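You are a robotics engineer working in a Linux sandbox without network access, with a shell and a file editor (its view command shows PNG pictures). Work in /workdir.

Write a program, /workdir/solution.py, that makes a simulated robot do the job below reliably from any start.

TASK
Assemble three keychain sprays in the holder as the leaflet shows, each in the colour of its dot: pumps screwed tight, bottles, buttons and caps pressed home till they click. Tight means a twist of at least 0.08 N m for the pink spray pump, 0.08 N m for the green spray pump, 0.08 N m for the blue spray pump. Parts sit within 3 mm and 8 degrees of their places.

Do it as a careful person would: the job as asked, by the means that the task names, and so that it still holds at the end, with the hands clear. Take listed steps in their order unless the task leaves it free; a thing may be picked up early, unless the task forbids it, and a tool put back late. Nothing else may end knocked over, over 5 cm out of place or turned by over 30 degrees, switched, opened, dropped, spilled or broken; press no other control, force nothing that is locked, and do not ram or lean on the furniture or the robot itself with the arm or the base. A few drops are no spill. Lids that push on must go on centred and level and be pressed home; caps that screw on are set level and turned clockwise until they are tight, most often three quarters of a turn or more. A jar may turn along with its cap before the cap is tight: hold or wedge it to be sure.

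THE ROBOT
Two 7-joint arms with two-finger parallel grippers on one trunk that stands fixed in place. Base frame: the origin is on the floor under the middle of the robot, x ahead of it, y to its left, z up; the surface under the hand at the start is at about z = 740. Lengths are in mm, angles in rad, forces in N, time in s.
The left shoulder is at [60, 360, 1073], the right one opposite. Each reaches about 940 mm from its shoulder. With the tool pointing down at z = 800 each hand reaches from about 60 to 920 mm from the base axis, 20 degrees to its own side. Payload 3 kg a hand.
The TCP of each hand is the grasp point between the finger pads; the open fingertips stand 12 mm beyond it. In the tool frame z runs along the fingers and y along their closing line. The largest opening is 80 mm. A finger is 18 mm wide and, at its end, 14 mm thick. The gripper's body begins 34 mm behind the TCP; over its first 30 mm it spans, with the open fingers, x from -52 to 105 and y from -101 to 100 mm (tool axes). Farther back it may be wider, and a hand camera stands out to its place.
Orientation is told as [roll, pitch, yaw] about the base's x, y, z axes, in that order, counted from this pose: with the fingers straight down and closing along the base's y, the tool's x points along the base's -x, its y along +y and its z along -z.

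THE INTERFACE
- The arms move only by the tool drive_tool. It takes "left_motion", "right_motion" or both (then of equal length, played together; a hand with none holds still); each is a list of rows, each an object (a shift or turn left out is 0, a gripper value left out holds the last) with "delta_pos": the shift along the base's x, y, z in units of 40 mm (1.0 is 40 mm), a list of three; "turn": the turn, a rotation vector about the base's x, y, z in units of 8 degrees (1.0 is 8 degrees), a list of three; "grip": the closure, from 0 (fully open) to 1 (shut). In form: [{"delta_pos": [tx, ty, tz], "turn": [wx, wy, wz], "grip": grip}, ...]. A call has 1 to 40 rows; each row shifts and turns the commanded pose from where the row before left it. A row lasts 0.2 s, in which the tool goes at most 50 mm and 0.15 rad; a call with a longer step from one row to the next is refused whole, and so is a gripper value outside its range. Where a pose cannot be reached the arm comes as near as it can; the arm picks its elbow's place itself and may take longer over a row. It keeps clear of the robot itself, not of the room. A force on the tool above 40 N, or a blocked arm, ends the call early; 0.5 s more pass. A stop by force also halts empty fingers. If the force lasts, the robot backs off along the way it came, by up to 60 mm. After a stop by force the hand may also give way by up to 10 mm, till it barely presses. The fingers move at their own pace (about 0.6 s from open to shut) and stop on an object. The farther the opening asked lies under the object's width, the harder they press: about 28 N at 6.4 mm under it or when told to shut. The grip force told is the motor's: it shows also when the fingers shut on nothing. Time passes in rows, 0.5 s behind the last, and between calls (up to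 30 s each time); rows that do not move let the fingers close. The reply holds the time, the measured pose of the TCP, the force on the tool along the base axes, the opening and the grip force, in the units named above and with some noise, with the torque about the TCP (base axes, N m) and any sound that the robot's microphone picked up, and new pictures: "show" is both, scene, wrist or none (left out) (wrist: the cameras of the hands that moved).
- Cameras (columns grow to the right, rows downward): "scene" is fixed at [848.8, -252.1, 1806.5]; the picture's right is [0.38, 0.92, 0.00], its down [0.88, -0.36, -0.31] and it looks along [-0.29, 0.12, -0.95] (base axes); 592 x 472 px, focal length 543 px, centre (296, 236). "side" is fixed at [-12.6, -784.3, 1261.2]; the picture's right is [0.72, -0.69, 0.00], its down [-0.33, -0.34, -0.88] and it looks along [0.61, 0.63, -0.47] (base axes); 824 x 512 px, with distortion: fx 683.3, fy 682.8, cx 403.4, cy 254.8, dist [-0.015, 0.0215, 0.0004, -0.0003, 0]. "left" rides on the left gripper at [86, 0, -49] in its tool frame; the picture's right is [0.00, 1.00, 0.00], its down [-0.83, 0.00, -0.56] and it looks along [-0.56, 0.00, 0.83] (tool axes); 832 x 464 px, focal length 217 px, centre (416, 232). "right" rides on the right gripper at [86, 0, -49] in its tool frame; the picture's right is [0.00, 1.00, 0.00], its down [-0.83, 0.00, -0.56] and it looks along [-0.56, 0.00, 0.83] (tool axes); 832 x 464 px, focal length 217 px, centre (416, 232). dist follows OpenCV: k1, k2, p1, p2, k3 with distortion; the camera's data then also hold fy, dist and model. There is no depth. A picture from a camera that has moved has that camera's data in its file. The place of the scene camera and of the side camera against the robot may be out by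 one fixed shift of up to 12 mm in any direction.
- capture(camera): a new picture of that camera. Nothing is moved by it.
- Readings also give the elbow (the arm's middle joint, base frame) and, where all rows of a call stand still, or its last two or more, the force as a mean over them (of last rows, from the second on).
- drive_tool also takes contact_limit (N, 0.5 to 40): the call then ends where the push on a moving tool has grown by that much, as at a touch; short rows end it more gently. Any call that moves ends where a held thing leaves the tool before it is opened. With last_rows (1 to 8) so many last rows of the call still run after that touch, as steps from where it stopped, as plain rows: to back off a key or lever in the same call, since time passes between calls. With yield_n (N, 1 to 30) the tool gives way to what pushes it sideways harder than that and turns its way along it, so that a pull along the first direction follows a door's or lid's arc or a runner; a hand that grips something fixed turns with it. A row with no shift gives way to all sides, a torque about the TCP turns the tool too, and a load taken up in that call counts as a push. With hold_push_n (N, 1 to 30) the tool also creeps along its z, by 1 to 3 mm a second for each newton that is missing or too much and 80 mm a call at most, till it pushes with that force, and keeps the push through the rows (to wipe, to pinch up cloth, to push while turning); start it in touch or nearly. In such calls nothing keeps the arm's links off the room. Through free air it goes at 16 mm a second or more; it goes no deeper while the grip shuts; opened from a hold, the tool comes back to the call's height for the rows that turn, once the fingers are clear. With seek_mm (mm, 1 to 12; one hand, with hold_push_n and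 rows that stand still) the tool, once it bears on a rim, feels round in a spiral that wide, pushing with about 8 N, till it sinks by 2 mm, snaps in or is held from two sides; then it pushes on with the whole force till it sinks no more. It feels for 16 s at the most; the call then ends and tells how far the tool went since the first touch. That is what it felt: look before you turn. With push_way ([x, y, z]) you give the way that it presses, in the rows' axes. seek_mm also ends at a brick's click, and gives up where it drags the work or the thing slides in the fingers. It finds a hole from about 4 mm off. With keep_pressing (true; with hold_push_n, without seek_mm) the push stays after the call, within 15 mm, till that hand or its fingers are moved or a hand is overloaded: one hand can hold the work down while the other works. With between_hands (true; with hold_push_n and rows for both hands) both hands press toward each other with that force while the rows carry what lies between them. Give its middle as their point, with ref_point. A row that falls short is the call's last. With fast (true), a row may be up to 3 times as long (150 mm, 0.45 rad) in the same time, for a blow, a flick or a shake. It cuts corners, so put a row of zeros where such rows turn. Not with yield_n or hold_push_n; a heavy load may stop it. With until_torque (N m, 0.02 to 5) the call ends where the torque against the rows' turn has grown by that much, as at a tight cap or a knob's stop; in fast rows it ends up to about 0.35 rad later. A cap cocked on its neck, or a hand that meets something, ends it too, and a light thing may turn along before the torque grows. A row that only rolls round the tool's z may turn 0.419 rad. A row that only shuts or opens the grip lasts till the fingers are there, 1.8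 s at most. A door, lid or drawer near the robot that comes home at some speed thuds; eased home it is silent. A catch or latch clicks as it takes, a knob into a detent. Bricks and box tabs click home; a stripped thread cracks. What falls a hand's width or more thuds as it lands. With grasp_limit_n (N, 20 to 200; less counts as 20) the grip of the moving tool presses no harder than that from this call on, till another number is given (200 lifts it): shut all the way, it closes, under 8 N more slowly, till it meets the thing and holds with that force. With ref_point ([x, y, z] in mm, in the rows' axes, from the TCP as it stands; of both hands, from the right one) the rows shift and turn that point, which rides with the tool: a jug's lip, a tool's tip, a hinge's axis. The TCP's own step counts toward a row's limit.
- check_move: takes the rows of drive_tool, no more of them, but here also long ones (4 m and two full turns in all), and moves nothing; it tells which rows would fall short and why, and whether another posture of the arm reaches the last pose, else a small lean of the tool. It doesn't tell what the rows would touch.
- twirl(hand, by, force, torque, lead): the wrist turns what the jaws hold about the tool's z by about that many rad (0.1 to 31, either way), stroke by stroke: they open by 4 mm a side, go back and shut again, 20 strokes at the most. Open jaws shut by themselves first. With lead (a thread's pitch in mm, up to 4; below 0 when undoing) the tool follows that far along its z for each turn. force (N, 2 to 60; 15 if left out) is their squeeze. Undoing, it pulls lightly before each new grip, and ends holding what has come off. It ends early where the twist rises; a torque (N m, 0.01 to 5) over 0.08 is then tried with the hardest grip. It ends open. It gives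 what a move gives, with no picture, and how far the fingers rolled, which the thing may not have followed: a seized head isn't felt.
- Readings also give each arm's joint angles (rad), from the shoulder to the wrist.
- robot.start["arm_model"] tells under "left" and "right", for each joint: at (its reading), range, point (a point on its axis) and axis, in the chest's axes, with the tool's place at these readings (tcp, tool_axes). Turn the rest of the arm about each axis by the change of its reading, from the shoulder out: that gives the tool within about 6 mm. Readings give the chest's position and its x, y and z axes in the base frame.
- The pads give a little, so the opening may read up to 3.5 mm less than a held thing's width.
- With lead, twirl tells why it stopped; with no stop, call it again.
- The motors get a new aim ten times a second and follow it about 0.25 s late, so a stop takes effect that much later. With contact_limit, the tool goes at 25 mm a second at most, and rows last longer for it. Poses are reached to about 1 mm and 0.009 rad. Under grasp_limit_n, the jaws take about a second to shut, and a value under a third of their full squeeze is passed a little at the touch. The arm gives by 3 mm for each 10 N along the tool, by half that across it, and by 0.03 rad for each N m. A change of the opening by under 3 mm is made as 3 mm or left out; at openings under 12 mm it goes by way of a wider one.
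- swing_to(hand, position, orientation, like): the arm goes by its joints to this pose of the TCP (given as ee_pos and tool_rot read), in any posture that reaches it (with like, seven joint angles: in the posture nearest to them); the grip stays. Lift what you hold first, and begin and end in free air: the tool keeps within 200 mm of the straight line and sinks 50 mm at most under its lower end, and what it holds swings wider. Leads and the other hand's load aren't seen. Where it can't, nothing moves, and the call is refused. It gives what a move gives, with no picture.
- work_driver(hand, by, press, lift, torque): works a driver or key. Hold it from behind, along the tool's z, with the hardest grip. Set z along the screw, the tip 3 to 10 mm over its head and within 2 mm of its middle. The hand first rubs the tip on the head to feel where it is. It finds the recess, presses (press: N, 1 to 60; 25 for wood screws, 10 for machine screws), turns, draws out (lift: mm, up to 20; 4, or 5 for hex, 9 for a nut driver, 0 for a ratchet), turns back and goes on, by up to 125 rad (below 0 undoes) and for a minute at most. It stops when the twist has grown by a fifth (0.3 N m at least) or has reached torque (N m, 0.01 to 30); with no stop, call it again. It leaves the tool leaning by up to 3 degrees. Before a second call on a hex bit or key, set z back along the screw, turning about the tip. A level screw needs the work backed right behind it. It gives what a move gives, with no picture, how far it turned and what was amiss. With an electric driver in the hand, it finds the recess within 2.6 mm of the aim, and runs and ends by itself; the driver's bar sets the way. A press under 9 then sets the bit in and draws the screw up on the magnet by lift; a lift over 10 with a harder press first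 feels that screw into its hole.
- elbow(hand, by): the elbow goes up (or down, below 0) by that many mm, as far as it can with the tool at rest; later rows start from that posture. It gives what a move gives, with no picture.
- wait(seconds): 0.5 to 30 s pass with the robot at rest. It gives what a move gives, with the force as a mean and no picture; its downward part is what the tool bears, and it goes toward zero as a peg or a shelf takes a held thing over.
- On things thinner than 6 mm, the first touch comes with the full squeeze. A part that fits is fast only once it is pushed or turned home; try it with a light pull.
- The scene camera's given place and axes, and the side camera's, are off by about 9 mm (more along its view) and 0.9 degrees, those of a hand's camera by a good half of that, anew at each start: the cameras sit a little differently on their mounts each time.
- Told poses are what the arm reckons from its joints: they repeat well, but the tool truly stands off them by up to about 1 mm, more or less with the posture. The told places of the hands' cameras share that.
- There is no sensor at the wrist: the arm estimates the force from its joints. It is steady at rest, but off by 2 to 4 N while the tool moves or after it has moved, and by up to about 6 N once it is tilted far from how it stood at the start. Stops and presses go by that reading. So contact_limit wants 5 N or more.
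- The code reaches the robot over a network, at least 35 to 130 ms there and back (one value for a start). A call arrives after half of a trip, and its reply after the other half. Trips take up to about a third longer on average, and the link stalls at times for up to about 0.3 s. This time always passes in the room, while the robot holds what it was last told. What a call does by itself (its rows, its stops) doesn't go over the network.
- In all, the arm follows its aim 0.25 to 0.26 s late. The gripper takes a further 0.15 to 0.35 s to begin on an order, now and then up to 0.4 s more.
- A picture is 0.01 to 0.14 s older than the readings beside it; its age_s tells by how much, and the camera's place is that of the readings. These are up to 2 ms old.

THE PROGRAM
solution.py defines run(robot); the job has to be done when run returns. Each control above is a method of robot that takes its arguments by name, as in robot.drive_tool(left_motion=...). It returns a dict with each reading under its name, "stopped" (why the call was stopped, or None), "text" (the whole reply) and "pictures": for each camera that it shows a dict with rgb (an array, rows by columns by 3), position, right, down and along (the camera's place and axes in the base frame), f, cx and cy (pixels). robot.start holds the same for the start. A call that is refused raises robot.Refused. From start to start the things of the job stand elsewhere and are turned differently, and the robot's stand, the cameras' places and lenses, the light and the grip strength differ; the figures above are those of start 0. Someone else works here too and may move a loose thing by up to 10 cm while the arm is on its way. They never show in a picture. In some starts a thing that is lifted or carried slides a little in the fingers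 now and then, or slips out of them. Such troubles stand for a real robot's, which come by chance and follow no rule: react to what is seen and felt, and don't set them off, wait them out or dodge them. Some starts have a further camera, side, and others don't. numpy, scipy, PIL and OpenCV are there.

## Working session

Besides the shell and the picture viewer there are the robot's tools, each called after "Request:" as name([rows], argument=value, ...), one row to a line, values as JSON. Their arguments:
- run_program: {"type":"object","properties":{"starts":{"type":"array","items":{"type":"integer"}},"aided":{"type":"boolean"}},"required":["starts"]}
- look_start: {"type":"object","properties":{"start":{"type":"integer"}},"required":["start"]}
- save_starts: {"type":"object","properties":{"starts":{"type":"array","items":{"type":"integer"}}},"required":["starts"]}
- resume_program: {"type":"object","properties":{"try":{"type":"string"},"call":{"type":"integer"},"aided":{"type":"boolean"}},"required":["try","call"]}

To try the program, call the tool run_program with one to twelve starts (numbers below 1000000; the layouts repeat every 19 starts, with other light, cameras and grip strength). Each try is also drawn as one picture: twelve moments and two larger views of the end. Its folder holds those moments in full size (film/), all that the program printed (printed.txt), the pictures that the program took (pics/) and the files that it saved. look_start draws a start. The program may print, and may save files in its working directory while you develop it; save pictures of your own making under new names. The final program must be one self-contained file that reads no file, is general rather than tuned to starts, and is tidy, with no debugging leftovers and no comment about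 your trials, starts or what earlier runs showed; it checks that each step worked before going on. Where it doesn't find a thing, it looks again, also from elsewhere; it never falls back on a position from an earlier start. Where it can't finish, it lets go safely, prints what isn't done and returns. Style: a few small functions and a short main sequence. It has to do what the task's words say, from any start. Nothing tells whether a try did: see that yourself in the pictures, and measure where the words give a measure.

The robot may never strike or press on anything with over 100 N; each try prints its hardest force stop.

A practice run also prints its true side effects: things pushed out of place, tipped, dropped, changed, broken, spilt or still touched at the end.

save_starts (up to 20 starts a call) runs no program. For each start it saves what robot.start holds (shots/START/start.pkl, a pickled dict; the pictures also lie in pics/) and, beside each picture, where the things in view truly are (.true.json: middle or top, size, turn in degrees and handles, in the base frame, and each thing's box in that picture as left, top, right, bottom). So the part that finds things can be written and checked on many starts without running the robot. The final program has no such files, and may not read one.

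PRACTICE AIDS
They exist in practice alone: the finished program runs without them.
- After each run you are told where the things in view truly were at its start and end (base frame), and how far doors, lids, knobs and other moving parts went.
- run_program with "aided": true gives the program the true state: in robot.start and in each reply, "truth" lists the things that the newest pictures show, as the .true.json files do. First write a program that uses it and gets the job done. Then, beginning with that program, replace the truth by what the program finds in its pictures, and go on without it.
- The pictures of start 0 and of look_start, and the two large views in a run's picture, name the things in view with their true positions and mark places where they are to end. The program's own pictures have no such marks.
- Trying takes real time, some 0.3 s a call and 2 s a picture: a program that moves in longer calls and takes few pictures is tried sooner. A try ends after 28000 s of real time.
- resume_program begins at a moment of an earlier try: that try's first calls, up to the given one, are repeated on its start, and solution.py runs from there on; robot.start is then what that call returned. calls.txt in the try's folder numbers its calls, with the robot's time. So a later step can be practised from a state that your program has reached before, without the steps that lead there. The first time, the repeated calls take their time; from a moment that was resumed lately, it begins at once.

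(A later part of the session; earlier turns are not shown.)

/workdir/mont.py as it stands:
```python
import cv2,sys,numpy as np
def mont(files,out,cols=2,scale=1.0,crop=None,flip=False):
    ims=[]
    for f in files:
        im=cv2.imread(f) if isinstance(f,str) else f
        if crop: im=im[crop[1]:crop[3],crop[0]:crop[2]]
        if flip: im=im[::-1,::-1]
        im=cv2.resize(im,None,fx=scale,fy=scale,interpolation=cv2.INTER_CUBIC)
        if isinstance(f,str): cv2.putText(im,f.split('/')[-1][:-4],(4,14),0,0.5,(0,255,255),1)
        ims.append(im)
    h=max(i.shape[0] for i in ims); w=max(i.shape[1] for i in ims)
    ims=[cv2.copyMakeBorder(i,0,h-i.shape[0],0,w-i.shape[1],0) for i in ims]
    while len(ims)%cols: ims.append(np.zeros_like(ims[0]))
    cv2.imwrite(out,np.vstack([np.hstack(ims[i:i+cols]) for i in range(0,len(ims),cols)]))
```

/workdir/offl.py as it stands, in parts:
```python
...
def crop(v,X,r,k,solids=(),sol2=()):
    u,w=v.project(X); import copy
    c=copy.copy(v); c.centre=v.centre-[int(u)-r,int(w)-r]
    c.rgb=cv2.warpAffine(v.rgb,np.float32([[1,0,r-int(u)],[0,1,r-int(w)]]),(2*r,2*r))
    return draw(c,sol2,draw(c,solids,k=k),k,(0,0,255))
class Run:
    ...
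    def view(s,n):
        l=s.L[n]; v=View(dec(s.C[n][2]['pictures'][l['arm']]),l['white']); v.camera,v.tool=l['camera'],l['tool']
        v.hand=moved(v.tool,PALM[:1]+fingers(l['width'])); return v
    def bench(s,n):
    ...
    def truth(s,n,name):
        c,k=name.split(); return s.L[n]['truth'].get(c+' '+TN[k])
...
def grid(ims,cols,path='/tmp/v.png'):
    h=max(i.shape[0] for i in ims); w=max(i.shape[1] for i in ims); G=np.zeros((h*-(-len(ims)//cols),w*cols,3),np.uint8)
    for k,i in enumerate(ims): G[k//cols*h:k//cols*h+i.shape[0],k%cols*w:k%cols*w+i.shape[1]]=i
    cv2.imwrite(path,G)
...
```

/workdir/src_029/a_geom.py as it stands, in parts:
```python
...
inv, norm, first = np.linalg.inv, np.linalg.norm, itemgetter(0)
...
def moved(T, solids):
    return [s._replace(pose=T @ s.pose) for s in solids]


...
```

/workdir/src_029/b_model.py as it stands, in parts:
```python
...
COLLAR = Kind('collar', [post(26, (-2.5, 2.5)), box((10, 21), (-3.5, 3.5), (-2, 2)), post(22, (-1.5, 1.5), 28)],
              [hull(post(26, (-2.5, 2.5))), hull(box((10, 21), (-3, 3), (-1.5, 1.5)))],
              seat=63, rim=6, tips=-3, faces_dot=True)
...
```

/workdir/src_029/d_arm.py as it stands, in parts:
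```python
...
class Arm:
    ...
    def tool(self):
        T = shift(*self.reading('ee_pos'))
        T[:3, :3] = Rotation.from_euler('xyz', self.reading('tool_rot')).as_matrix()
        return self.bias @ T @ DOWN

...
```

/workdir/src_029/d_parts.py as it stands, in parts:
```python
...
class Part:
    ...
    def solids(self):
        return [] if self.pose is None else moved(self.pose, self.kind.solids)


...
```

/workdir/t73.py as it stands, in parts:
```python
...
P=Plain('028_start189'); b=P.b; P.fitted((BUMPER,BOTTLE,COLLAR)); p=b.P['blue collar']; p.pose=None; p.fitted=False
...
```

```bash
cd /workdir; cat src/b_model.py src/e_bench.py; for s in 189 400 403 406 409 413 416; do echo == $s; grep -E 'INJECT|bearing|TROUBLE' runs/030_start$s/events.txt | sed 's/  */ /g' | cut -c1-90; done
```

```text
# ------------------------------------------------------------------ the bench, the parts, the hand

COLOURS = ('pink', 'green', 'blue')
HOLDER_TOP = 767
DOT_PITCH, DOT_SIZE, DOT_TO_POCKET = 80, 12, 33
TUBE = 3.3      # the width of a pump's tube

# The furniture, counted from the middle of the holder's top.
TABLE = box((-231, 516), (-548, 586), (-70, -27))
MAT = box((-165, 122), (-400, 401), (-27, -19))
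WALL = box((-1000, 1000), (586, 700), (-800, 1200))
HOLDER = box((-43, 32), (-125, 125), (-19, 0))
RACK = [box((68.5, 98.5), (-380, -170), (42, 52.5)),
        box((68.5, 98.5), (-380, -370), (-19, 52)), box((68.5, 98.5), (-180, -170), (-19, 52))]
LEAFLET = moved(pose((146, 0, -27), (0, 30.4, 0)), [box((0, 40), (-209, 211), (0, 308))])
CLUTTER = [box((236, 480), (304, 520), (-27, 45), 15), box((255, 460), (320, 510), (45, 100), 40),    # a bin
           box((228, 420), (-460, -276), (-27, 15)),                                                # shirts
           box((45, 700), (-1300, -550), (-800, 135))]                                              # a cabinet
POSTS = [post(d, (-19, top), -86, y) for y in (205, 275, 345) for d, top in ((20, -8), (12, -2))]


def hull(*solids):
    return np.concatenate([corners(solid) for solid in solids])


@dataclass(eq=False)
class Kind:
    """A kind of part. When it is fitted, its z points up and its x at the dot."""
    name: str
    solids: list
    shapes: list        # its coloured pieces, as they show in pictures
    seat: float         # its height over the holder when it is fitted
    rim: float          # from this high over its seat it has landed on a rim
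    tips: float         # how far down its z the fingertips reach when they fit it
    split: float = 0    # how far up its z the fingers reach that pass it to the other hand
    mouth: tuple = ()   # a cup's open end: its place along z, and the radii of its hole and of its lip
    blur: float = 0.5   # how softly its colour ends at its outline
    squeeze: float = 200    # the hardest grip that it gets (N)
    pushes: tuple = ()      # the forces with which it is pressed, in turn, till it clicks (N)
    square: bool = False
    faces_dot: bool = False

    @property
    def width(self):
        return 2 * self.solids[0].half[1]


BUMPER = Kind('bumper', [box((-20, 20), (-20, 20), (-11, 11), 9)],
              [hull(box((-19.5, 19.5), (-19.5, 19.5), (-10.5, 10.5), 10))],
              seat=2, rim=3.6, tips=2, mouth=(11, 14, 18.7), square=True)
BOTTLE = Kind('bottle', [box((-17, 17), (-17, 17), (-32, 30), 6), post(14, (30, 51))],
              [hull(box((-16.3, 16.3), (-16.3, 16.3), (-31.3, 24.5), 7), post(18, (30, 32))),
               hull(post(13.5, (30, 50.5)))],
              seat=25.5, rim=9, tips=7, split=-12, blur=1.2, squeeze=22, pushes=(18, 24, 30), square=True)
COLLAR = Kind('collar', [post(26, (-2.5, 2.5)), box((10, 21), (-3.5, 3.5), (-2, 2)), post(22, (-1.5, 1.5), 28)],
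              [hull(post(26, (-2.5, 2.5))), hull(box((10, 21), (-3, 3), (-1.5, 1.5)))],
              seat=63, rim=6, tips=-3, faces_dot=True)
PUMP = Kind('pump', [post(24, (-8, 8)), post(18, (8, 14)), post(4, (14, 21)),
                     post(7, (-15, -8)), post(TUBE, (-71, -15))],
            [hull(post(24, (-7.5, 7.5))), hull(post(17.5, (8, 14)))], seat=73, rim=9, tips=-4, split=-23)
BUTTON = Kind('button', [post(13, (-6.5, 6.5))], [hull(post(13, (-6.5, 5.5)), post(11.5, (5.5, 6.5)))],
              seat=94, rim=3.5, tips=-4, mouth=(-6.5, 1.5, 4.7), pushes=(12, 15), faces_dot=True)
CAP = Kind('cap', [post(22, (-12, 12))], [hull(post(21.5, (-12, 10)), post(18, (10, 12)))],
           seat=93, rim=4, tips=-2, mouth=(-12, 7, 10), blur=0.8, pushes=(12, 17))
KINDS = (BUMPER, BOTTLE, COLLAR, PUMP, BUTTON, CAP)

PALM = [box((-19, 19), (-102, 102), (-110, -34), 10), box((-27, 27), (-60, 60), (-110, -60), 20),
        box((-52, -19), (-16, 16), (-81, -44.5)),
        *moved(pose((88.5, 0, -64), (0, -34, 0)), [box((-12.5, 12.5), (-13, 13), (-13.5, 13.5))]),   # the camera
        *moved(pose((54, 0, -83), (0, -21, 0)), [box((-28, 28), (-7, 7), (-6, 6))]),                 # and its stalk
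        post(90, (-260, -105)), box((-25, 25), (0, 90), (-155, -115))]
OPEN_PADS = [box((-9, 9), (40, 49.4), (-3.9, 12)), box((-9, 9), (-49.4, -40), (-3.9, 12))]
RESTING_ARM = box((-70, 330), (-125, 125), (-420, 35))
DOWN = spin(y=180)                                  # the tool points down, its camera toward the robot


def fingers(opening):
    w = opening / 2
    one = [box((-9, 9), (w, w + 14), (-5, 12)), box((-9, 9), (w + 2, w + 20), (-14, -5)),
           box((-10, 10), (w + 4, w + 26), (-34, -14))]
    return one + moved(spin(z=180), one)


PALM_SKIN = np.concatenate([skin(PALM[:5], 8), skin(PALM[5:], 16)])
ROUGH_PALM, ROUGH_FINGERS = skin(PALM[:5], 14), skin(fingers(0.01), 9)


# ------------------------------------------------------------------ the bench

class Bench:
    """The robot's two arms and what is known about the things in front of them."""

    def __init__(self, robot):
        self.robot, self.readings = robot, dict(robot.start)
        self.arms = [Arm(self, 'left'), Arm(self, 'right')]
        self.origin = None      # where the holder was found,
        self.holder = None      # and where it is now
        self.dots = {}
        self.floor = self.fixtures = self.furniture = self.screens = []
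        self.surveys = self.clicks = self.pops = 0
        self.parts = [Part(kind, colour) for kind in KINDS for colour in COLOURS]

    def other(self, arm):
        return self.arms[arm is self.arms[0]]

    def nearest_arms(self, part):
        return sorted(self.arms, key=lambda arm: -arm.side * part.pose[1, 3])

    def things(self, but=None):
        """What stands on or round the table."""
        return self.fixtures + [s for part in self.parts if part is not but for s in part.solids()]

    def obstacles(self, arm):
        return self.floor + self.things() + self.other(arm).body()

    def seat(self, part):
        return self.holder @ shift(0, self.dots[part.colour][1], part.kind.seat) @ spin(z=180)

    def under(self, part):
        """The parts of its colour that are fitted, from the lowest up."""
        return [other for other in self.parts if other.fitted and other.colour == part.colour]

    def round(self, part):
        """What may hide the part in a picture, each solid with its colour."""
        return ([(None, s) for s in self.screens] +
                [(p.colour, s) for p in self.parts if p is not part for s in p.solids()[:len(p.kind.shapes)]])

    def set_origin(self, origin):
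        self.origin = self.holder = origin
        self.floor = moved(origin, [TABLE, MAT])
        self.set_holder(origin)
        for arm in self.arms:
            arm.rest[1, 3] = origin[1, 3] - 50 + arm.side * 470

    def set_holder(self, holder):
        for part in self.parts:
            part.pose = holder @ inv(self.holder) @ part.pose if part.fitted else part.pose
        self.holder = holder
        self.screens = moved(holder, [HOLDER]) + moved(self.origin, RACK + LEAFLET + CLUTTER)
        self.fixtures = self.screens + moved(self.origin, [WALL] + POSTS)
        self.furniture = self.floor + self.fixtures


def find_holder(bench):
    """Find the row of dots in the first pictures, or else in new ones from higher up."""
    def views():
        pictures = bench.robot.start['pictures']
        yield from (View(pictures[name]) for name in ('right', 'left', 'scene'))
        for (x, y), arm in product(((480, 180), (400, 260), (560, 160)), bench.arms):
            arm.swing(shift(x, arm.side * y, 1020) @ DOWN)
            yield arm.look()

    row = next(filter(None, map(dot_row, views())), None)
    if row is None:
        raise Trouble('the holder was not found')
    bench.set_origin(row[0])
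    bench.dots = {colour: (-DOT_TO_POCKET, DOT_PITCH * i, 0) for i, colour in enumerate(row[1], -1)}


def track_holder(bench, views):
    """Follow the holder, which slides on the mat when it is pushed, by those of its dots that show."""
    rows = [row[0] for row in map(dot_row, views) if row and norm((row[0] - bench.holder)[:2, 3]) > 12]
    if len(rows) > 2:
        bench.set_holder(shift(z=bench.holder[2, 3] - HOLDER_TOP) @ rows[0])
    solids = [s for part in bench.parts for s in part.solids()[:len(part.kind.shapes)]]
    solids += [s for arm in bench.arms for s in moved(arm.tool, arm.load())]
    slopes, misses, in_sight = [], [], False
    for colour, (x, y, _) in bench.dots.items():
        dot = apply(bench.holder, (x, y, 0))
        in_sight |= any(view.sees(dot + corners(post(2 * DOT_SIZE, (0, 0))), solids).all() for view in views)
        pixels = [dot_pixel(view, colour, dot, 12, solids) for view in views]
        seen = [view.on_level(pixel, dot[2]) for view, pixel in zip(views, pixels) if pixel is not None]
        if seen:
            slopes += [(1, 0, -np.radians(y)), (0, 1, np.radians(x))]
            misses += list((np.median(seen, axis=0) - dot) @ bench.holder[:3, :2])
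    if misses:
        stiff = np.diag([1, 1, 2]) * (0.15 if np.abs(misses).max() > 1.7 else 1.7)
        x, y, yaw = np.linalg.lstsq(np.r_[stiff, slopes], np.r_[0, 0, 0, misses])[0]
        bench.set_holder(bench.holder @ pose((x, y, 0), (0, 0, yaw)))
    elif in_sight:
        raise Trouble('the holder is not where it was')


def view_from(arm, tools):
    """A picture from the first of the poses that the arm can take and in which its fingers can open and shut freely."""
    def free(tool):
        return all(room([tool], opening, arm.bench.obstacles(arm)) > 10 for opening in (80, 40, 0))

    for tool in islice(filter(arm.reaches, filter(free, tools)), 3):
        with suppress(NoWay):
            arm.swing(tool)
            arm.grip(80)
            return arm.look()
    raise NoWay(f'the {arm.name} arm finds no place to look from')


def tour(bench, arm):
    """Pictures of the arm's half of the bench and of the holder, from all sides and each time a little elsewhere."""
    views, (dx, dy, height) = [], ((0, 0, 180), (25, 40, 200), (-20, -30, 195))[bench.surveys % 3]
    bench.other(arm).park()
    for x, y, yaw in ((-170, 270, 0), (-150, 0, 0), (-40, -120, 65), (160, 250, 180), (100, 430, -85), (-70, 190, -65)):
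        eye = bench.origin @ shift(x + dx, arm.side * (y + dy), height)
        turns = spin(z=arm.side * (yaw + np.array([0, 25, -25, 50, -50])))
        with suppress(NoWay):
            views.append(view_from(arm, eye @ turns @ shift(x=86) @ DOWN))
    return views


def measure_holder(bench, tours):
    """Calibrate both hand cameras on the holder's dots, and make the arms agree on where it stands."""
    found = [calibrate(views, bench.holder, bench.dots) for views in tours]
    if any(result is None for result in found):
        raise Trouble("the holder's dots were not seen well enough")
    (_, left), (_, right) = found
    bench.set_origin(pose((left + right)[:3, 3] / 2, turn_between(left, right) / 2) @ shift(*-left[:3, 3]) @ left)
    for arm, views, (fix, holder) in zip(bench.arms, tours, found):
        arm.fix, arm.bias = fix, shift(*(bench.holder - holder)[:3, 3])
        arm.white = np.median([view.white for view in views], axis=0)
        for view in views:
            view.camera = arm.bias @ view.camera


def survey(bench):
    """Look over the whole bench and find every part that is not fitted yet."""
    if bench.origin is None:
        find_holder(bench)
    tours = [tour(bench, arm) for arm in bench.arms]
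    bench.surveys += 1
    if bench.arms[0].white is None:
        measure_holder(bench, tours)
    for part in bench.parts:
        part.pose = part.pose if part.fitted else None
    views = tours[0] + tours[1]
    track_holder(bench, views)
    for colour in COLOURS:
        part = next((part for part in bench.parts if part.colour == colour and not part.fitted), None)
        if part and bench.surveys > 1:
            share, T = match(part, bench.seat(part), views, bench.round(part))
            part.pose = T if share > 0.5 and abs(T[2, 3] - bench.seat(part)[2, 3] - 3) < 5 else None
            part.fitted = part.fast and part.pose is not None
    search(bench, views)
== 189
 71 127 TROUBLE the pink pump is not where it was
 384 645 TROUBLE the pink collar slipped out of the hand
 447 749 bearing green collar 1.0 err [0.7 0.0 0.9] tilt 0/2 yaw -180/-180.0 
 477 793 bearing blue collar 0.0 err [0.1 -0.0 -0.1] tilt 0/0 yaw -180/-180.0 
 507 836 bearing pink collar -2.0 err [-0.5 -0.8 -0.1] tilt 0/0 yaw -180/179.0 
 563 972 bearing pink collar 2.0 err [-0.5 1.1 -0.1] tilt 0/0 yaw -180/-178.0 
 617 1105 bearing green collar 1.0 err [-0.2 0.9 -0.1] tilt 0/0 yaw -180/-178.0 
 671 1241 bearing blue collar 0.0 err [-0.7 -0.9 -0.1] tilt 0/0 yaw -180/-177.0 
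 714 1311 bearing pink button -1.1 err [1.2 -0.5 -0.1] tilt 0/0 yaw -180/-88.0 
 747 1360 bearing green button -0.1 err [0.5 -0.2 -0.1] tilt 0/0 yaw -180/-89.0 
 788 1425 TROUBLE the blue button slipped out of the hand
 851 1526 bearing blue button -3.6 
== 400
 377 600 INJECT pink collar -150
 388 619 bearing pink collar 36.0 err [-23.7 -5.9 -0.2] tilt 0/0 yaw 180/30.0 
 397 629 bearing pink collar 173.0 err [-25.7 1.1 -0.2] tilt 0/0 yaw 180/-6.0 
 406 642 bearing pink collar 89.0 err [-14.7 12.1 -0.2] tilt 0/0 yaw 180/-82.0 
 415 654 bearing pink collar 24.0 err [-1.7 6.1 -0.2] tilt 0/0 yaw 180/-152.0 
 424 664 bearing pink collar 3.0 err [-0.7 1.1 -0.2] tilt 0/0 yaw 180/-176.0 
 443 692 INJECT green collar -150
 454 710 bearing green collar -152.0 err [-23.7 -5.8 -0.2] tilt 0/0 yaw 180/30.0 
 463 723 bearing green collar -70.0 err [-10.7 -11.8 -0.2] tilt 0/0 yaw 180/100.0 
 472 736 bearing green collar -9.0 err [-1.7 -1.8 -0.2] tilt 0/0 yaw 180/171.0 
 481 744 bearing green collar -3.0 err [-1.7 -0.8 -0.2] tilt 0/0 yaw 180/179.0 
 502 776 INJECT blue collar -100
 512 791 bearing blue collar -89.0 err [-14.7 -12.9 -0.2] tilt 0/0 yaw 180/80.0 
 521 804 bearing blue collar -28.0 err [-1.7 -5.9 -0.2] tilt 0/0 yaw 180/151.0 
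 530 813 bearing blue collar 0.0 err [0.3 0.1 -0.2] tilt 0/0 yaw 180/179.0 
 582 945 bearing pink collar 1.0 err [-0.7 0.2 -0.2] tilt 0/0 yaw 180/-175.0 
 636 1077 bearing green collar 1.0 err [-1.6 1.3 -0.2] tilt 0/0 yaw 180/-179.0 
 688 1208 bearing blue collar -1.0 err [0.4 0.2 -0.2] tilt 0/0 yaw 180/180.0 
 707 1239 INJECT pink button 150
 718 1257 bearing pink button 90.0 err [-0.0 -0.8 -0.2] tilt 0/0 yaw 180/67.0 
 727 1269 bearing pink button 90.0 err [-0.0 -0.8 -0.2] tilt 0/0 yaw 180/-3.0 
 736 1281 bearing pink button 16.7 err [-0.0 0.2 -0.2] tilt 0/0 yaw 180/-73.0 
 745 1290 bearing pink button -0.5 err [-0.0 -0.8 -0.2] tilt 0/0 yaw 180/-90.0 
 768 1327 INJECT green button 125
 779 1344 bearing green button 90.0 err [-0.2 0.1 -0.2] tilt 0/0 yaw 180/25.0 
 788 1357 bearing green button 44.6 err [-0.2 -0.9 -0.2] tilt 0/0 yaw 180/-45.0 
 797 1368 bearing green button 1.2 err [-0.2 0.1 -0.2] tilt 0/0 yaw 180/-90.0 
 819 1404 INJECT blue button -125
 834 1429 bearing blue button 90.0 
 843 1441 bearing blue button 90.0 
 852 1454 bearing blue button 90.0 
 861 1466 bearing blue button 50.4 
 870 1478 bearing blue button 0.1 
== 403
 325 532 TROUBLE the left arm has no free way
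 330 538 TROUBLE the left arm has no free way
 337 546 TROUBLE the left arm has no free way
 337 546 TROUBLE the left arm finds no place to look from
 419 674 INJECT pink collar -100
 430 690 bearing pink collar -89.0 err [-13.7 -12.2 -0.1] tilt 0/0 yaw -180/79.0 
 439 703 bearing pink collar -25.0 err [-1.7 -5.2 -0.1] tilt 0/0 yaw -180/151.0 
 448 713 bearing pink collar -2.0 err [-0.7 -0.2 -0.1] tilt 0/0 yaw -180/176.0 
 467 741 INJECT green collar 80
 476 754 bearing green collar 70.0 err [-9.0 12.2 -0.1] tilt 0/0 yaw -180/-102.0 
 485 767 bearing green collar 8.0 err [0.0 1.2 -0.1] tilt 0/0 yaw -180/-172.0 
 494 776 bearing green collar -1.0 err [1.0 -0.8 -0.1] tilt 0/0 yaw -180/179.0 
 514 807 INJECT blue collar 125
 527 831 bearing blue collar 116.0 err [-18.9 10.3 -0.1] tilt 0/0 yaw -180/-56.0 
 536 846 bearing blue collar 49.0 err [-4.9 10.3 -0.1] tilt 0/0 yaw -180/-126.0 
 545 857 bearing blue collar 3.0 err [0.1 0.3 -0.1] tilt 0/0 yaw -180/-176.0 
 599 994 bearing pink collar -8.0 err [-0.7 -1.8 -0.1] tilt 0/0 yaw -180/170.0 
 608 1003 bearing pink collar 0.0 err [0.3 0.2 -0.1] tilt 0/0 yaw -180/178.0 
 660 1136 bearing green collar 3.0 err [0.5 -0.1 0.9] tilt 0/2 yaw -180/-178.0 
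 738 1320 bearing blue collar 1.0 err [-1.0 0.4 -0.1] tilt 0/0 yaw -180/-178.0 
 758 1355 INJECT pink button -80
 767 1368 bearing pink button 90.0 err [-0.3 0.6 -0.1] tilt 0/0 yaw -180/-167.0 
 776 1380 bearing pink button 90.0 err [-0.3 -0.4 -0.1] tilt 0/0 yaw -180/123.0 
 785 1393 bearing pink button 90.0 err [-0.3 0.6 -0.1] tilt 0/0 yaw -180/53.0 
 794 1406 bearing pink button 90.0 err [-0.3 -0.4 -0.1] tilt 0/0 yaw -180/-18.0 
 803 1418 bearing pink button 1.7 err [-0.3 0.6 -0.1] tilt 0/0 yaw -180/-88.0 
 826 1452 INJECT green button 150
 838 1472 bearing green button 90.0 err [0.0 0.8 -0.1] tilt 0/0 yaw -180/55.0 
 847 1485 bearing green button 90.0 err [0.0 -0.2 -0.1] tilt 0/0 yaw -180/-14.0 
 856 1498 bearing green button 5.0 err [0.0 0.8 -0.1] tilt 0/0 yaw -180/-84.0 
 865 1506 bearing green button 1.1 err [1.0 0.8 -0.1] tilt 0/0 yaw -180/-89.0 
 885 1540 INJECT blue button 180
 897 1561 bearing blue button 90.0 
 906 1574 bearing blue button 90.0 
 915 1586 bearing blue button 90.0 
 924 1599 bearing blue button 0.2 
== 406
 308 517 INJECT pink collar -50
 317 530 bearing pink collar -46.0 err [-5.2 -8.8 -0.4] tilt 0/0 yaw -180/129.0 
 326 542 bearing pink collar -3.0 err [-1.2 -0.8 -0.4] tilt 0/0 yaw -180/177.0 
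 345 571 INJECT green collar -100
 355 587 bearing green collar -98.0 err [-14.8 -11.6 -0.4] tilt 0/0 yaw -180/79.0 
 364 601 bearing green collar -28.0 err [-2.8 -5.6 -0.4] tilt 0/0 yaw -180/149.0 
 373 611 bearing green collar -4.0 err [-0.8 -0.6 -0.4] tilt 0/0 yaw -180/174.0 
 382 620 bearing green collar -2.0 err [-0.8 -0.6 -0.4] tilt 0/0 yaw -180/178.0 
 403 653 INJECT blue collar 180
 414 674 bearing blue collar 179.0 err [-24.4 0.5 -0.4] tilt 0/0 yaw -180/0.0 
 423 687 bearing blue collar 103.0 err [-16.4 11.5 -0.4] tilt 0/0 yaw -180/-72.0 
 432 701 bearing blue collar 37.0 err [-2.4 7.5 -0.4] tilt 0/0 yaw -180/-142.0 
 441 712 bearing blue collar 0.0 err [0.6 -0.5 -0.4] tilt 0/0 yaw -180/-178.0 
 494 851 bearing pink collar 1.0 err [-0.1 0.4 -0.4] tilt 0/0 yaw -180/-178.0 
 553 1002 bearing green collar -2.0 err [-0.9 -0.6 -0.4] tilt 0/0 yaw -180/179.0 
 605 1140 bearing blue collar 1.0 err [-1.6 0.5 -0.4] tilt 0/0 yaw -180/-179.0 
 626 1175 INJECT pink button -150
 639 1198 bearing pink button 90.0 err [0.4 0.7 -0.4] tilt 0/0 yaw -180/116.0 
 648 1211 bearing pink button 90.0 err [-0.6 -0.3 -0.4] tilt 0/0 yaw -180/46.0 
 657 1224 bearing pink button 90.0 err [0.4 0.7 -0.4] tilt 0/0 yaw -180/-23.0 
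 666 1237 bearing pink button -4.7 err [-0.6 0.7 -0.4] tilt 0/0 yaw -180/-93.0 
 675 1246 bearing pink button -0.0 err [-0.6 -0.3 -0.4] tilt 0/0 yaw -180/-89.0 
 697 1282 INJECT green button -50
 706 1294 bearing green button -47.0 err [-0.5 0.8 -0.4] tilt 0/0 yaw -180/-140.0 
 715 1306 bearing green button -4.8 err [-0.5 -0.2 -0.4] tilt 0/0 yaw -180/-94.0 
 724 1314 bearing green button 0.1 err [-0.5 0.8 -0.4] tilt 0/0 yaw -180/-89.0 
 750 1363 INJECT blue button -150
 763 1385 bearing blue button 90.0 
 772 1398 bearing blue button 90.0 
 781 1411 bearing blue button 90.0 
 790 1424 bearing blue button -4.5 
 799 1433 bearing blue button -0.2 
 818 1463 TROUBLE the pink cap slipped out of the hand
== 409
 39 73 TROUBLE there is no way to take the green bottle
 442 728 TROUBLE the blue bottle has been moved
 567 934 INJECT pink collar -180
 578 954 bearing pink collar -178.0 err [-23.5 0.0 0.4] tilt 0/0 yaw 180/0.0 
 587 966 bearing pink collar -101.0 err [-16.5 -11.0 0.4] tilt 0/0 yaw 180/67.0 
 596 980 bearing pink collar -39.0 err [-3.5 -8.0 0.4] tilt 0/0 yaw 180/138.0 
 605 990 bearing pink collar -3.0 err [0.5 0.0 0.4] tilt 0/0 yaw 180/177.0 
 624 1019 INJECT green collar -180
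 635 1039 bearing green collar -180.0 err [-24.6 0.2 0.4] tilt 0/0 yaw 180/0.0 
 644 1053 bearing green collar -99.0 err [-15.6 -11.8 0.4] tilt 0/0 yaw 180/74.0 
 653 1066 bearing green collar -28.0 err [-2.6 -5.8 0.4] tilt 0/0 yaw 180/147.0 
 662 1077 bearing green collar -11.0 err [-0.6 -1.8 0.4] tilt 0/0 yaw 180/169.0 
 671 1086 bearing green collar 3.0 err [0.4 1.2 1.4] tilt 0/2 yaw 180/-179.0 
 692 1119 INJECT blue collar -150
 703 1138 bearing blue collar -152.0 err [-22.6 -5.7 0.4] tilt 0/0 yaw 180/30.0 
 712 1152 bearing blue collar -69.0 err [-9.6 -11.7 0.4] tilt 0/0 yaw 180/100.0 
 721 1166 bearing blue collar -9.0 err [-0.6 -1.7 0.4] tilt 0/0 yaw 180/170.0 
 730 1174 bearing blue collar -3.0 err [0.4 0.3 0.4] tilt 0/0 yaw 180/178.0 
 783 1310 bearing pink collar 1.0 err [-0.6 1.3 0.4] tilt 0/0 yaw 180/179.0 
 838 1450 bearing green collar 2.0 err [-1.5 1.2 0.4] tilt 0/0 yaw 180/-176.0 
 892 1589 bearing blue collar -2.0 err [-0.4 -0.9 0.4] tilt 0/0 yaw 180/-180.0 
 916 1628 INJECT pink button -80
 926 1641 bearing pink button 90.0 err [-0.4 -0.1 0.4] tilt 0/0 yaw -180/-171.0 
 935 1654 bearing pink button 90.0 err [0.6 -0.1 0.4] tilt 0/0 yaw -180/120.0 
 944 1666 bearing pink button 90.0 err [-0.4 -0.1 0.4] tilt 0/0 yaw -180/50.0 
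 953 1679 bearing pink button 90.0 err [-0.4 -0.1 0.4] tilt 0/0 yaw -180/-21.0 
 962 1692 bearing pink button 0.5 err [-0.4 -0.1 0.4] tilt 0/0 yaw -180/-90.0 
 988 1733 INJECT green button -180
 999 1752 bearing green button 90.0 err [-0.4 -0.3 0.4] tilt 0/0 yaw -180/81.0 
1008 1766 bearing green button 90.0 err [-0.4 -0.3 0.4] tilt 0/0 yaw -180/11.0 
1017 1778 bearing green button 31.9 err [0.6 -0.3 0.4] tilt 0/0 yaw -180/-58.0 
1026 1788 bearing green button -1.5 err [0.6 -0.3 0.4] tilt 0/0 yaw -180/-91.0 
1066 1856 INJECT blue button 125
1077 1872 bearing blue button 90.0 
1086 1885 bearing blue button 90.0 
1095 1898 bearing blue button -22.0 
1104 1907 bearing blue button -0.7 
== 413
 346 545 INJECT pink collar -125
 357 562 bearing pink collar -118.0 err [-20.5 -9.7 0.5] tilt 0/0 yaw 180/54.0 
 366 577 bearing pink collar -43.0 err [-5.5 -8.7 0.5] tilt 0/0 yaw 180/129.0 
 375 588 bearing pink collar -2.0 err [-2.5 0.3 0.5] tilt 0/0 yaw 180/180.0 
 394 616 INJECT green collar -180
 405 636 bearing green collar -179.0 err [-26.7 0.2 0.5] tilt 0/0 yaw 180/0.0 
 414 650 bearing green collar -103.0 err [-17.7 -11.8 0.5] tilt 0/0 yaw 180/71.0 
 423 663 bearing green collar -34.0 err [-2.7 -6.8 0.5] tilt 0/0 yaw 180/142.0 
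 432 673 bearing green collar -3.0 err [-0.7 0.2 0.5] tilt 0/0 yaw 180/176.0 
 453 705 INJECT blue collar -125
 464 722 bearing blue collar -116.0 err [-21.0 -11.1 0.5] tilt 0/0 yaw 180/55.0 
 473 736 bearing blue collar -49.0 err [-6.0 -10.1 0.5] tilt 0/0 yaw 180/126.0 
 482 748 bearing blue collar -2.0 err [-2.0 -0.1 0.5] tilt 0/0 yaw 180/177.0 
 539 887 bearing pink collar 2.0 err [-0.3 1.0 0.5] tilt 0/0 yaw 180/-180.0 
 595 1021 bearing green collar -2.0 err [-0.5 0.0 0.5] tilt 0/0 yaw 180/179.0 
 648 1155 bearing blue collar 5.0 err [-1.3 1.9 0.5] tilt 0/0 yaw 180/-175.0 
 657 1164 bearing blue collar 1.0 err [-1.3 0.9 0.5] tilt 0/0 yaw 180/-179.0 
 678 1198 INJECT pink button 80
 687 1211 bearing pink button 90.0 err [0.2 0.0 0.5] tilt 0/0 yaw 180/-6.0 
 696 1223 bearing pink button 14.0 err [0.2 0.0 0.5] tilt 0/0 yaw 180/-76.0 
 705 1232 bearing pink button -0.5 err [0.2 0.0 0.5] tilt 0/0 yaw 180/-90.0 
 725 1263 INJECT green button 125
 736 1279 bearing green button 90.0 err [0.2 0.2 0.5] tilt 0/0 yaw 180/35.0 
 745 1292 bearing green button 54.9 err [0.2 0.2 0.5] tilt 0/0 yaw 180/-35.0 
 754 1304 bearing green button 0.8 err [0.2 0.2 0.5] tilt 0/0 yaw 180/-89.0 
 777 1340 INJECT blue button 50
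 787 1354 bearing blue button 47.3 
 796 1365 bearing blue button 7.2 
 805 1374 bearing blue button -0.5 
== 416
 103 184 TROUBLE the fingers missed the blue pump
 434 723 INJECT pink collar -80
 443 737 bearing pink collar -68.0 err [-9.7 -12.2 0.1] tilt 0/0 yaw -180/100.0 
 452 750 bearing pink collar -12.0 err [-0.7 -2.2 0.1] tilt 0/0 yaw -180/168.0 
 461 760 bearing pink collar 0.0 err [-0.7 -0.2 0.1] tilt 0/0 yaw -180/180.0 
 480 790 INJECT green collar -125
 491 808 bearing green collar -114.0 err [-19.5 -10.5 0.1] tilt 0/0 yaw -180/55.0 
 500 823 bearing green collar -50.0 err [-5.5 -10.5 0.1] tilt 0/0 yaw -180/125.0 
 509 834 bearing green collar -9.0 err [-0.5 -1.5 0.1] tilt 0/0 yaw -180/170.0 
 518 844 bearing green collar -3.0 err [-1.5 -1.5 0.1] tilt 0/0 yaw -180/179.0 
 539 876 INJECT blue collar 80
 550 892 bearing blue collar 71.0 err [-10.8 12.2 0.1] tilt 0/0 yaw -180/-99.0 
 559 905 bearing blue collar 9.0 err [-0.8 2.2 0.1] tilt 0/0 yaw -180/-170.0 
 568 914 bearing blue collar 1.0 err [0.2 0.2 0.1] tilt 0/0 yaw -180/-179.0 
 624 1059 bearing pink collar 1.0 err [-0.7 0.5 0.1] tilt 0/0 yaw -180/-179.0 
 675 1194 bearing green collar 0.0 err [-0.8 0.6 0.1] tilt 0/0 yaw -180/-180.0 
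 732 1341 bearing blue collar 3.0 err [-1.0 1.5 0.1] tilt 0/0 yaw -180/-176.0 
 756 1381 INJECT pink button 80
 765 1394 bearing pink button 90.0 err [0.3 -0.4 0.1] tilt 0/0 yaw -180/-9.0 
 774 1407 bearing pink button 11.1 err [0.3 -0.4 0.1] tilt 0/0 yaw -180/-79.0 
 783 1417 bearing pink button -0.9 err [0.3 -0.4 0.1] tilt 0/0 yaw -180/-91.0 
 808 1457 INJECT green button 100
 818 1472 bearing green button 90.0 err [0.1 -0.3 0.1] tilt 0/0 yaw -180/11.0 
 827 1486 bearing green button 30.9 err [0.1 -0.3 0.1] tilt 0/0 yaw -180/-59.0 
 836 1496 bearing green button -1.1 err [0.1 -0.3 0.1] tilt 0/0 yaw -180/-90.0 
 864 1544 INJECT blue button 180
 875 1562 bearing blue button 90.0 
 884 1575 bearing blue button 90.0 
 893 1588 bearing blue button 32.8 
 902 1599 bearing blue button 0.1 
```

```bash
cd /workdir; export OMP_NUM_THREADS=1 OPENBLAS_NUM_THREADS=1; python cl.py 030_start411 410 440 "blue mini" | cut -c1-170; python cl.py 030_start411 499 536 "blue mini" | cut -c1-170; cat > t79.py <<'E'
from offl import *
R=Run('030_start411'); ims=[]
for n,l in R.L.items():
    if 409<=n<=440 or 498<=n<=528 or 573<=n<=580:
        v=R.view(n); b=R.bench(n); p=b.P['blue collar']; a=b.arms[l['arm']=='right']
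        T=p.pose if p.pose is not None and a.part is None else v.tool@inv(a.hold)
        print(n,l['tags'][:3],R.truth(n,'blue collar'),R.truth(n,'blue bottle'))
        ims.append(crop(v,T[:3,3],100,2,moved(T,COLLAR.solids[:2])))
grid(ims,4)
E
python t79.py | cut -c1-420
```

```text
410 swing l to [556 279 877] [-0 -0 1] -> [555.7 278.9 877.4] [-0 0 1] F[0 -2 -0] w25.2 T[641 -74 802] t0 y180.0
411 swing l to [638 113 888] [0 -0 -0] -> [638.2 114.2 887.7] [0 -0 -0] F[1 -0 0] w25.2 T[641 -74 802] t0 y180.0
412 swing l to [641 -73 890] [-0 0 -0] -> [641.1 -72.8 889.4] [0 0 0] F[0 1 -1] w25.2 T[641 -74 802] t0 y180.0
413 capture left
414 swing l to [641 -73 878] [0 0 -75] -> [641.1 -72.6 877.4] [0 0 -75] F[1 -0 -0] w25.2 T[641 -74 802] t0 y180.0
415 swing l to [641 -74 867] [0 -0 -150] -> [641.3 -74.3 866.9] [-0 0 -150] F[1 -1 0] w25.2 T[641 -74 802] t0 y180.0
416 drive l 6r [0 0.7 -16.3] contact=6 -> [642.2 -73.9 852.7] [0 0 -150] F[0 -1 3] w25.2 T[642 -74 802] t0 y180.0
417 drive l 10r [-0.9 0.3 -19.1] contact=6 -> [641.1 -73.8 847.3] [0 0 -150] F[1 -1 1] w25.2 T[641 -74 802] t0 y-180.0 STOP
418 drive l 6r [0 0 0] hold_pu=8 -> [641.5 -73.8 847 ] [0 0 -150] F[1 -2 8] w25.2 T[642 -74 802] t0 y-180.0
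419 drive l 3r [0 0 0] hold_pu=8 seek_mm=4 -> [640.6 -74 846.4] [0 0 -149] F[2 -1 8] w25.2 T[641 -74 802] t1 y179.0
420 drive l 1r [0 0 4.2] -> [639.6 -73.4 846.8] [0 0 -150] F[2 -1 3] w25.2 T[640 -74 803] t1 y179.0
421 drive l 1r [3.2 0.6 3.8] -> [643.1 -73 849.5] [-0 -0 -150] F[1 -1 1] w25.2 T[641 -74 802] t0 y179.0
422 drive l 8r [-0.3 0.2 -15.9] contact=6 -> [643.3 -73.4 846.8] [-0 -0 -150] F[1 -1 1] w25.2 T[641 -74 802] t0 y179.0 STOP
423 drive l 1r [0 0 4] -> [642.4 -72.8 850.5] [-0 -0 -150] F[2 0 0] w25.2 T[641 -74 802] t0 y179.0
424 drive l 1r [-2.6 -1.7 0.3] -> [640.1 -74.9 851.1] [-0 0 -150] F[2 0 -0] w25.2 T[640 -75 803] t1 y180.0
425 drive l 9r [-0.3 0.4 -17.5] contact=6 -> [640.3 -75 847.1] [0 0 -150] F[2 1 2] w25.2 T[640 -75 803] t1 y180.0 STOP
426 drive l 1r [0 0 4] -> [639.6 -74.9 850.3] [0 0 -150] F[1 -0 0] w25.2 T[640 -75 803] t1 y180.0
427 drive l 1r [2.6 -0.2 0.8] -> [642.1 -74.9 851 ] [0 -0 -150] F[0 -0 -1] w25.2 T[641 -74 802] t0 y180.0
428 drive l 9r [0.1 -0.2 -17.4] contact=6 -> [643.3 -74.8 847.1] [-0 -0 -150] F[-0 1 1] w25.2 T[641 -75 803] t1 y180.0 STOP
429 drive l 1r [0 0 4] -> [643.1 -74.8 850.4] [-0 -0 -150] F[-1 0 -0] w25.2 T[641 -74 802] t0 y180.0
430 drive l 1r [-2.6 2.7 0.7] -> [640 -72.7 851.8] [0 0 -150] F[-0 0 -0] w25.2 T[640 -74 803] t1 y180.0
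431 drive l 10r [0.5 0.6 -18.2] contact=6 -> [640 -72.2 847.1] [0 0 -150] F[-0 -0 2] w25.2 T[640 -73 803] t1 y180.0 STOP
432 drive l 1r [0 0 4] -> [640 -72.1 850.3] [0 0 -150] F[-0 1 -1] w25.2 T[640 -74 803] t1 y180.0
433 drive l 1r [4.3 0.2 0.8] -> [644.1 -72.2 850.8] [0 -0 -150] F[-0 1 -0] w25.2 T[641 -74 802] t0 y180.0
434 drive l 9r [0.2 0.3 -17.2] contact=6 -> [645.1 -72 847 ] [0 0 -150] F[1 0 1] w25.2 T[641 -74 802] t0 y180.0 STOP
435 drive l 1r [0 0 4] -> [643.5 -71.7 850.8] [0 0 -150] F[0 -0 -1] w25.2 T[641 -74 802] t0 y180.0
436 drive l 2r [-5.1 -3.6 0.2] -> [639.8 -75 850.9] [-0 -0 -150] F[2 -1 -2] w25.2 T[640 -75 803] t2 y180.0
437 drive l 9r [-1.4 -0.3 -17.3] contact=6 -> [639.6 -75.2 847.2] [0 0 -150] F[0 -1 -0] w25.2 T[640 -75 803] t2 y180.0 STOP
438 drive l 4r [1.7 1.6 42.4] -> [639.9 -73.6 889.4] [0 0 -150] F[1 -2 -1] w25.2 T[641 -74 802] t0 y180.0
439 capture left
440 swing l to [690 246 877] [0 0 -150] -> [689.5 244.8 877.2] [0 0 -150] F[1 -0 -1] w25.2 T[641 -74 802] t0 y180.0
499 swing l to [691 246 877] [-0 0 -160] -> [690.1 245.6 877.6] [0 0 -160] F[2 -1 -2] w24.8 T[641 -74 802] t0 y180.0
500 swing l to [691 90 884] [-0 -0 -79] -> [690.8 89.9 884.1] [-0 0 -80] F[1 1 0] w24.8 T[641 -74 802] t0 y180.0
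501 swing l to [641 -74 892] [-0 -0 -0] -> [640.7 -73.9 892.5] [0 -0 -0] F[2 1 -1] w24.8 T[641 -74 802] t0 y180.0
502 capture left
503 swing l to [641 -74 869] [-0 -0 -0] -> [640.9 -73.5 869 ] [0 -0 -0] F[1 1 -1] w24.8 T[641 -74 802] t0 y180.0
504 drive l 6r [0.4 -0.1 -16 ] contact=6 -> [641.9 -74.4 856.5] [-0 -0 0] F[1 0 4] w24.8 T[641 -74 802] t0 y180.0
505 drive l 11r [-0.6 0.8 -20.5] contact=6 -> [642.2 -74.5 850.1] [-0 -0 0] F[2 -1 1] w24.8 T[641 -74 802] t0 y180.0 STOP
506 drive l 6r [0 0 0] hold_pu=8 -> [642.5 -74.6 849.7] [-0 0 -0] F[1 -2 8] w24.8 T[642 -74 802] t0 y180.0
507 drive l 3r [0 0 0] hold_pu=8 seek_mm=4 -> [642.9 -74.7 849 ] [0 0 -1] F[-0 -0 7] w24.8 T[641 -74 802] t1 y-179.0
508 drive l 1r [0 0 4] -> [641.9 -73.9 849.6] [0 0 -0] F[0 -0 2] w24.8 T[641 -74 802] t0 y-179.0
509 drive l 1r [-2.3 0.3 3.4] -> [639.1 -73.4 851.6] [0 0 -0] F[0 -1 -2] w24.8 T[639 -73 804] t3 y-179.0
510 drive l 8r [0.5 -0.2 -15.6] contact=6 -> [640 -73.6 850.1] [0 -0 0] F[2 -1 -1] w24.8 T[640 -73 803] t2 y-180.0 STOP
511 drive l 1r [0 0 4] -> [640 -73.4 853.6] [0 0 0] F[2 -0 -3] w24.8 T[640 -74 804] t2 y179.0
512 drive l 1r [3 -0.2 0.5] -> [642.2 -73.6 853.4] [0 0 0] F[1 -0 -2] w24.8 T[641 -74 804] t0 y180.0
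513 drive l 9r [0.8 0 -17.4] contact=6 -> [643.3 -74.3 849.6] [0 -0 0] F[2 -1 -1] w24.8 T[642 -74 802] t0 y180.0 STOP
514 drive l 1r [0 0 4] -> [642.4 -73.7 853.4] [0 -0 0] F[2 -0 -2] w24.8 T[642 -74 803] t0 y180.0
515 drive l 1r [-1.1 1.8 0.2] -> [642 -72.2 853.5] [0 -0 0] F[2 -1 -2] w24.8 T[641 -73 803] t1 y180.0
516 drive l 9r [-0.7 0.3 -17.5] contact=6 -> [641.9 -72.3 849.9] [0 0 0] F[4 -1 -1] w24.8 T[641 -73 803] t1 y180.0 STOP
517 drive l 1r [0 0 4] -> [641.8 -72.1 853.6] [0 0 0] F[3 -1 -2] w24.8 T[641 -73 803] t0 y180.0
518 drive l 1r [-0.5 -3.2 0.3] -> [641 -74.3 853.6] [-0 0 0] F[3 -1 -2] w24.8 T[641 -74 803] t1 y180.0
519 drive l 9r [0.3 -1 -17.6] contact=6 -> [642.1 -75 849.9] [-0 0 0] F[4 1 -1] w24.8 T[641 -74 802] t0 y180.0 STOP
520 drive l 1r [0 0 4] -> [641.5 -75.4 853 ] [0 -0 0] F[2 1 -1] w24.8 T[641 -74 802] t0 y180.0
521 drive l 1r [-3.6 1.8 0.9] -> [637.3 -73.9 854.4] [0 -0 0] F[2 -0 -0] w24.8 T[638 -74 803] t4 y180.0
522 drive l 10r [0.6 0.3 -18.4] contact=6 -> [637.9 -74.2 851.5] [-0 -0 0] F[2 0 -1] w24.8 T[639 -74 803] t3 y180.0 STOP
523 drive l 1r [0 0 4] -> [637.3 -73.8 855.1] [0 0 0] F[2 0 -2] w24.8 T[639 -74 803] t4 y179.0
524 drive l 2r [7.4 0.2 0.4] -> [645.1 -73.4 855.7] [-0 0 0] F[2 0 -2] w24.8 T[643 -74 805] t2 y180.0
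525 drive l 1r [-0.4 -0.2 -2.7] contact=6 -> [645 -73.8 853.8] [0 0 0] F[2 2 -0] w24.8 T[643 -74 803] t2 y180.0
526 drive l 9r [-0.3 0.2 -17.8] contact=6 -> [644.7 -74.2 850.9] [-0 -0 0] F[2 1 1] w24.8 T[641 -74 802] t0 y180.0 STOP
527 drive l 4r [-3.4 0.6 41.1] -> [641.1 -72.7 891.6] [0 -0 0] F[1 0 -1] w24.8 T[641 -74 802] t0 y180.0
528 capture left
529 swing l to [688 246 877] [0 45 30] -> [687.4 245.6 877.6] [0 45 30] F[3 -2 -1] w24.8 T[641 -74 802] t0 y180.0
530 swing l to [688 246 820] [0 45 30] -> [687.8 245.8 820 ] [0 45 30] F[3 -2 -1] w24.8 T[641 -74 802] t0 y180.0
531 drive l 2r [-0.1 0.1 -35.1] -> [687.2 245.7 785.4] [0 45 30] F[2 -2 -3] w24.8 T[641 -74 802] t0 y180.0
532 drive l 3r [0.5 0.2 -8.5] contact=6 -> [687.8 246.3 776.5] [0 45 30] F[3 -1 -2] w24.8 T[641 -74 802] t0 y180.0
533 drive l 7r [-0.1 -0.4 -13.1] contact=6 -> [688.6 245.8 768.2] [0 45 30] F[3 -2 -1] w24.8 T[641 -74 802] t0 y180.0 STOP
534 drive l 1r grip 37 grasp_l=200 -> [688.6 245.8 768.3] [0 45 30] F[3 -2 -1] w36.7 T[641 -74 802] t0 y180.0
535 drive l 2r [27.6 15.8 31.8] -> [716.2 261.3 799.7] [0 45 30] F[3 -2 -2] w36.7 T[641 -74 802] t0 y180.0
536 swing l to [701 337 958] [-8 29 20] -> [700.5 336.9 958.1] [-8 30 20] F[1 -0 -3] w36.7 T[641 -74 802] t0 y180.0
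413 ['put_on', 'fit_part', 'w'] {'name': 'blue key ring collar', 'centre': [628.0, -72.0, 883.0], 'size': [50.0, 26.0, 5.0], 'yaw': 179.0, 'tilt': 0, 'foot_top_z': [880.0, 885.0]} {'name': 'blue mini bottle', 'centre': [641.0, -74.0, 802.0], 'size': [34.0, 34.0, 83.0], 'yaw': 180.0, 'tilt': 0, 'foot_top_z': [761.0, 844.0]}
439 ['put_on', 'fit_part', 'w'] {'name': 'blue key ring collar', 'centre': [649.0, -69.0, 875.0], 'size': [50.0, 26.0, 5.0], 'yaw': 24.0, 'tilt': 42, 'foot_top_z': [856.0, 895.0]} {'name': 'blue mini bottle', 'centre': [641.0, -74.0, 802.0], 'size': [34.0, 34.0, 83.0], 'yaw': 180.0, 'tilt': 0, 'foot_top_z': [761.0, 844.0]}
502 ['put_on', 'fit_part', 'w'] {'name': 'blue key ring collar', 'centre': [631.0, -73.0, 882.0], 'size': [50.0, 26.0, 5.0], 'yaw': 179.0, 'tilt': 0, 'foot_top_z': [879.0, 884.0]} {'name': 'blue mini bottle', 'centre': [641.0, -74.0, 802.0], 'size': [34.0, 34.0, 83.0], 'yaw': 180.0, 'tilt': 0, 'foot_top_z': [761.0, 844.0]}
528 ['put_on', 'fit_part', 'w'] {'name': 'blue key ring collar', 'centre': [634.0, -71.0, 891.0], 'size': [50.0, 26.0, 5.0], 'yaw': 174.0, 'tilt': 44, 'foot_top_z': [871.0, 910.0]} {'name': 'blue mini bottle', 'centre': [641.0, -74.0, 802.0], 'size': [34.0, 34.0, 83.0], 'yaw': 180.0, 'tilt': 0, 'foot_top_z': [761.0, 844.0]}
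575 ['view_from', 'inspect', 'w'] {'name': 'blue key ring collar', 'centre': [664.0, 277.0, 759.0], 'size': [50.0, 26.0, 5.0], 'yaw': 122.0, 'tilt': 90, 'foot_top_z': [744.0, 775.0]} {'name': 'blue mini bottle', 'centre': [641.0, -74.0, 802.0], 'size': [34.0, 34.0, 83.0], 'yaw': 180.0, 'tilt': 0, 'foot_top_z': [761.0, 844.0]}
578 ['take', 'w', 'pick'] {'name': 'blue key ring collar', 'centre': [664.0, 277.0, 759.0], 'size': [50.0, 26.0, 5.0], 'yaw': 122.0, 'tilt': 90, 'foot_top_z': [744.0, 775.0]} {'name': 'blue mini bottle', 'centre': [641.0, -74.0, 802.0], 'size': [34.0, 34.0, 83.0], 'yaw': 180.0, 'tilt': 0, 'foot_top_z': [761.0, 844.0]}
```

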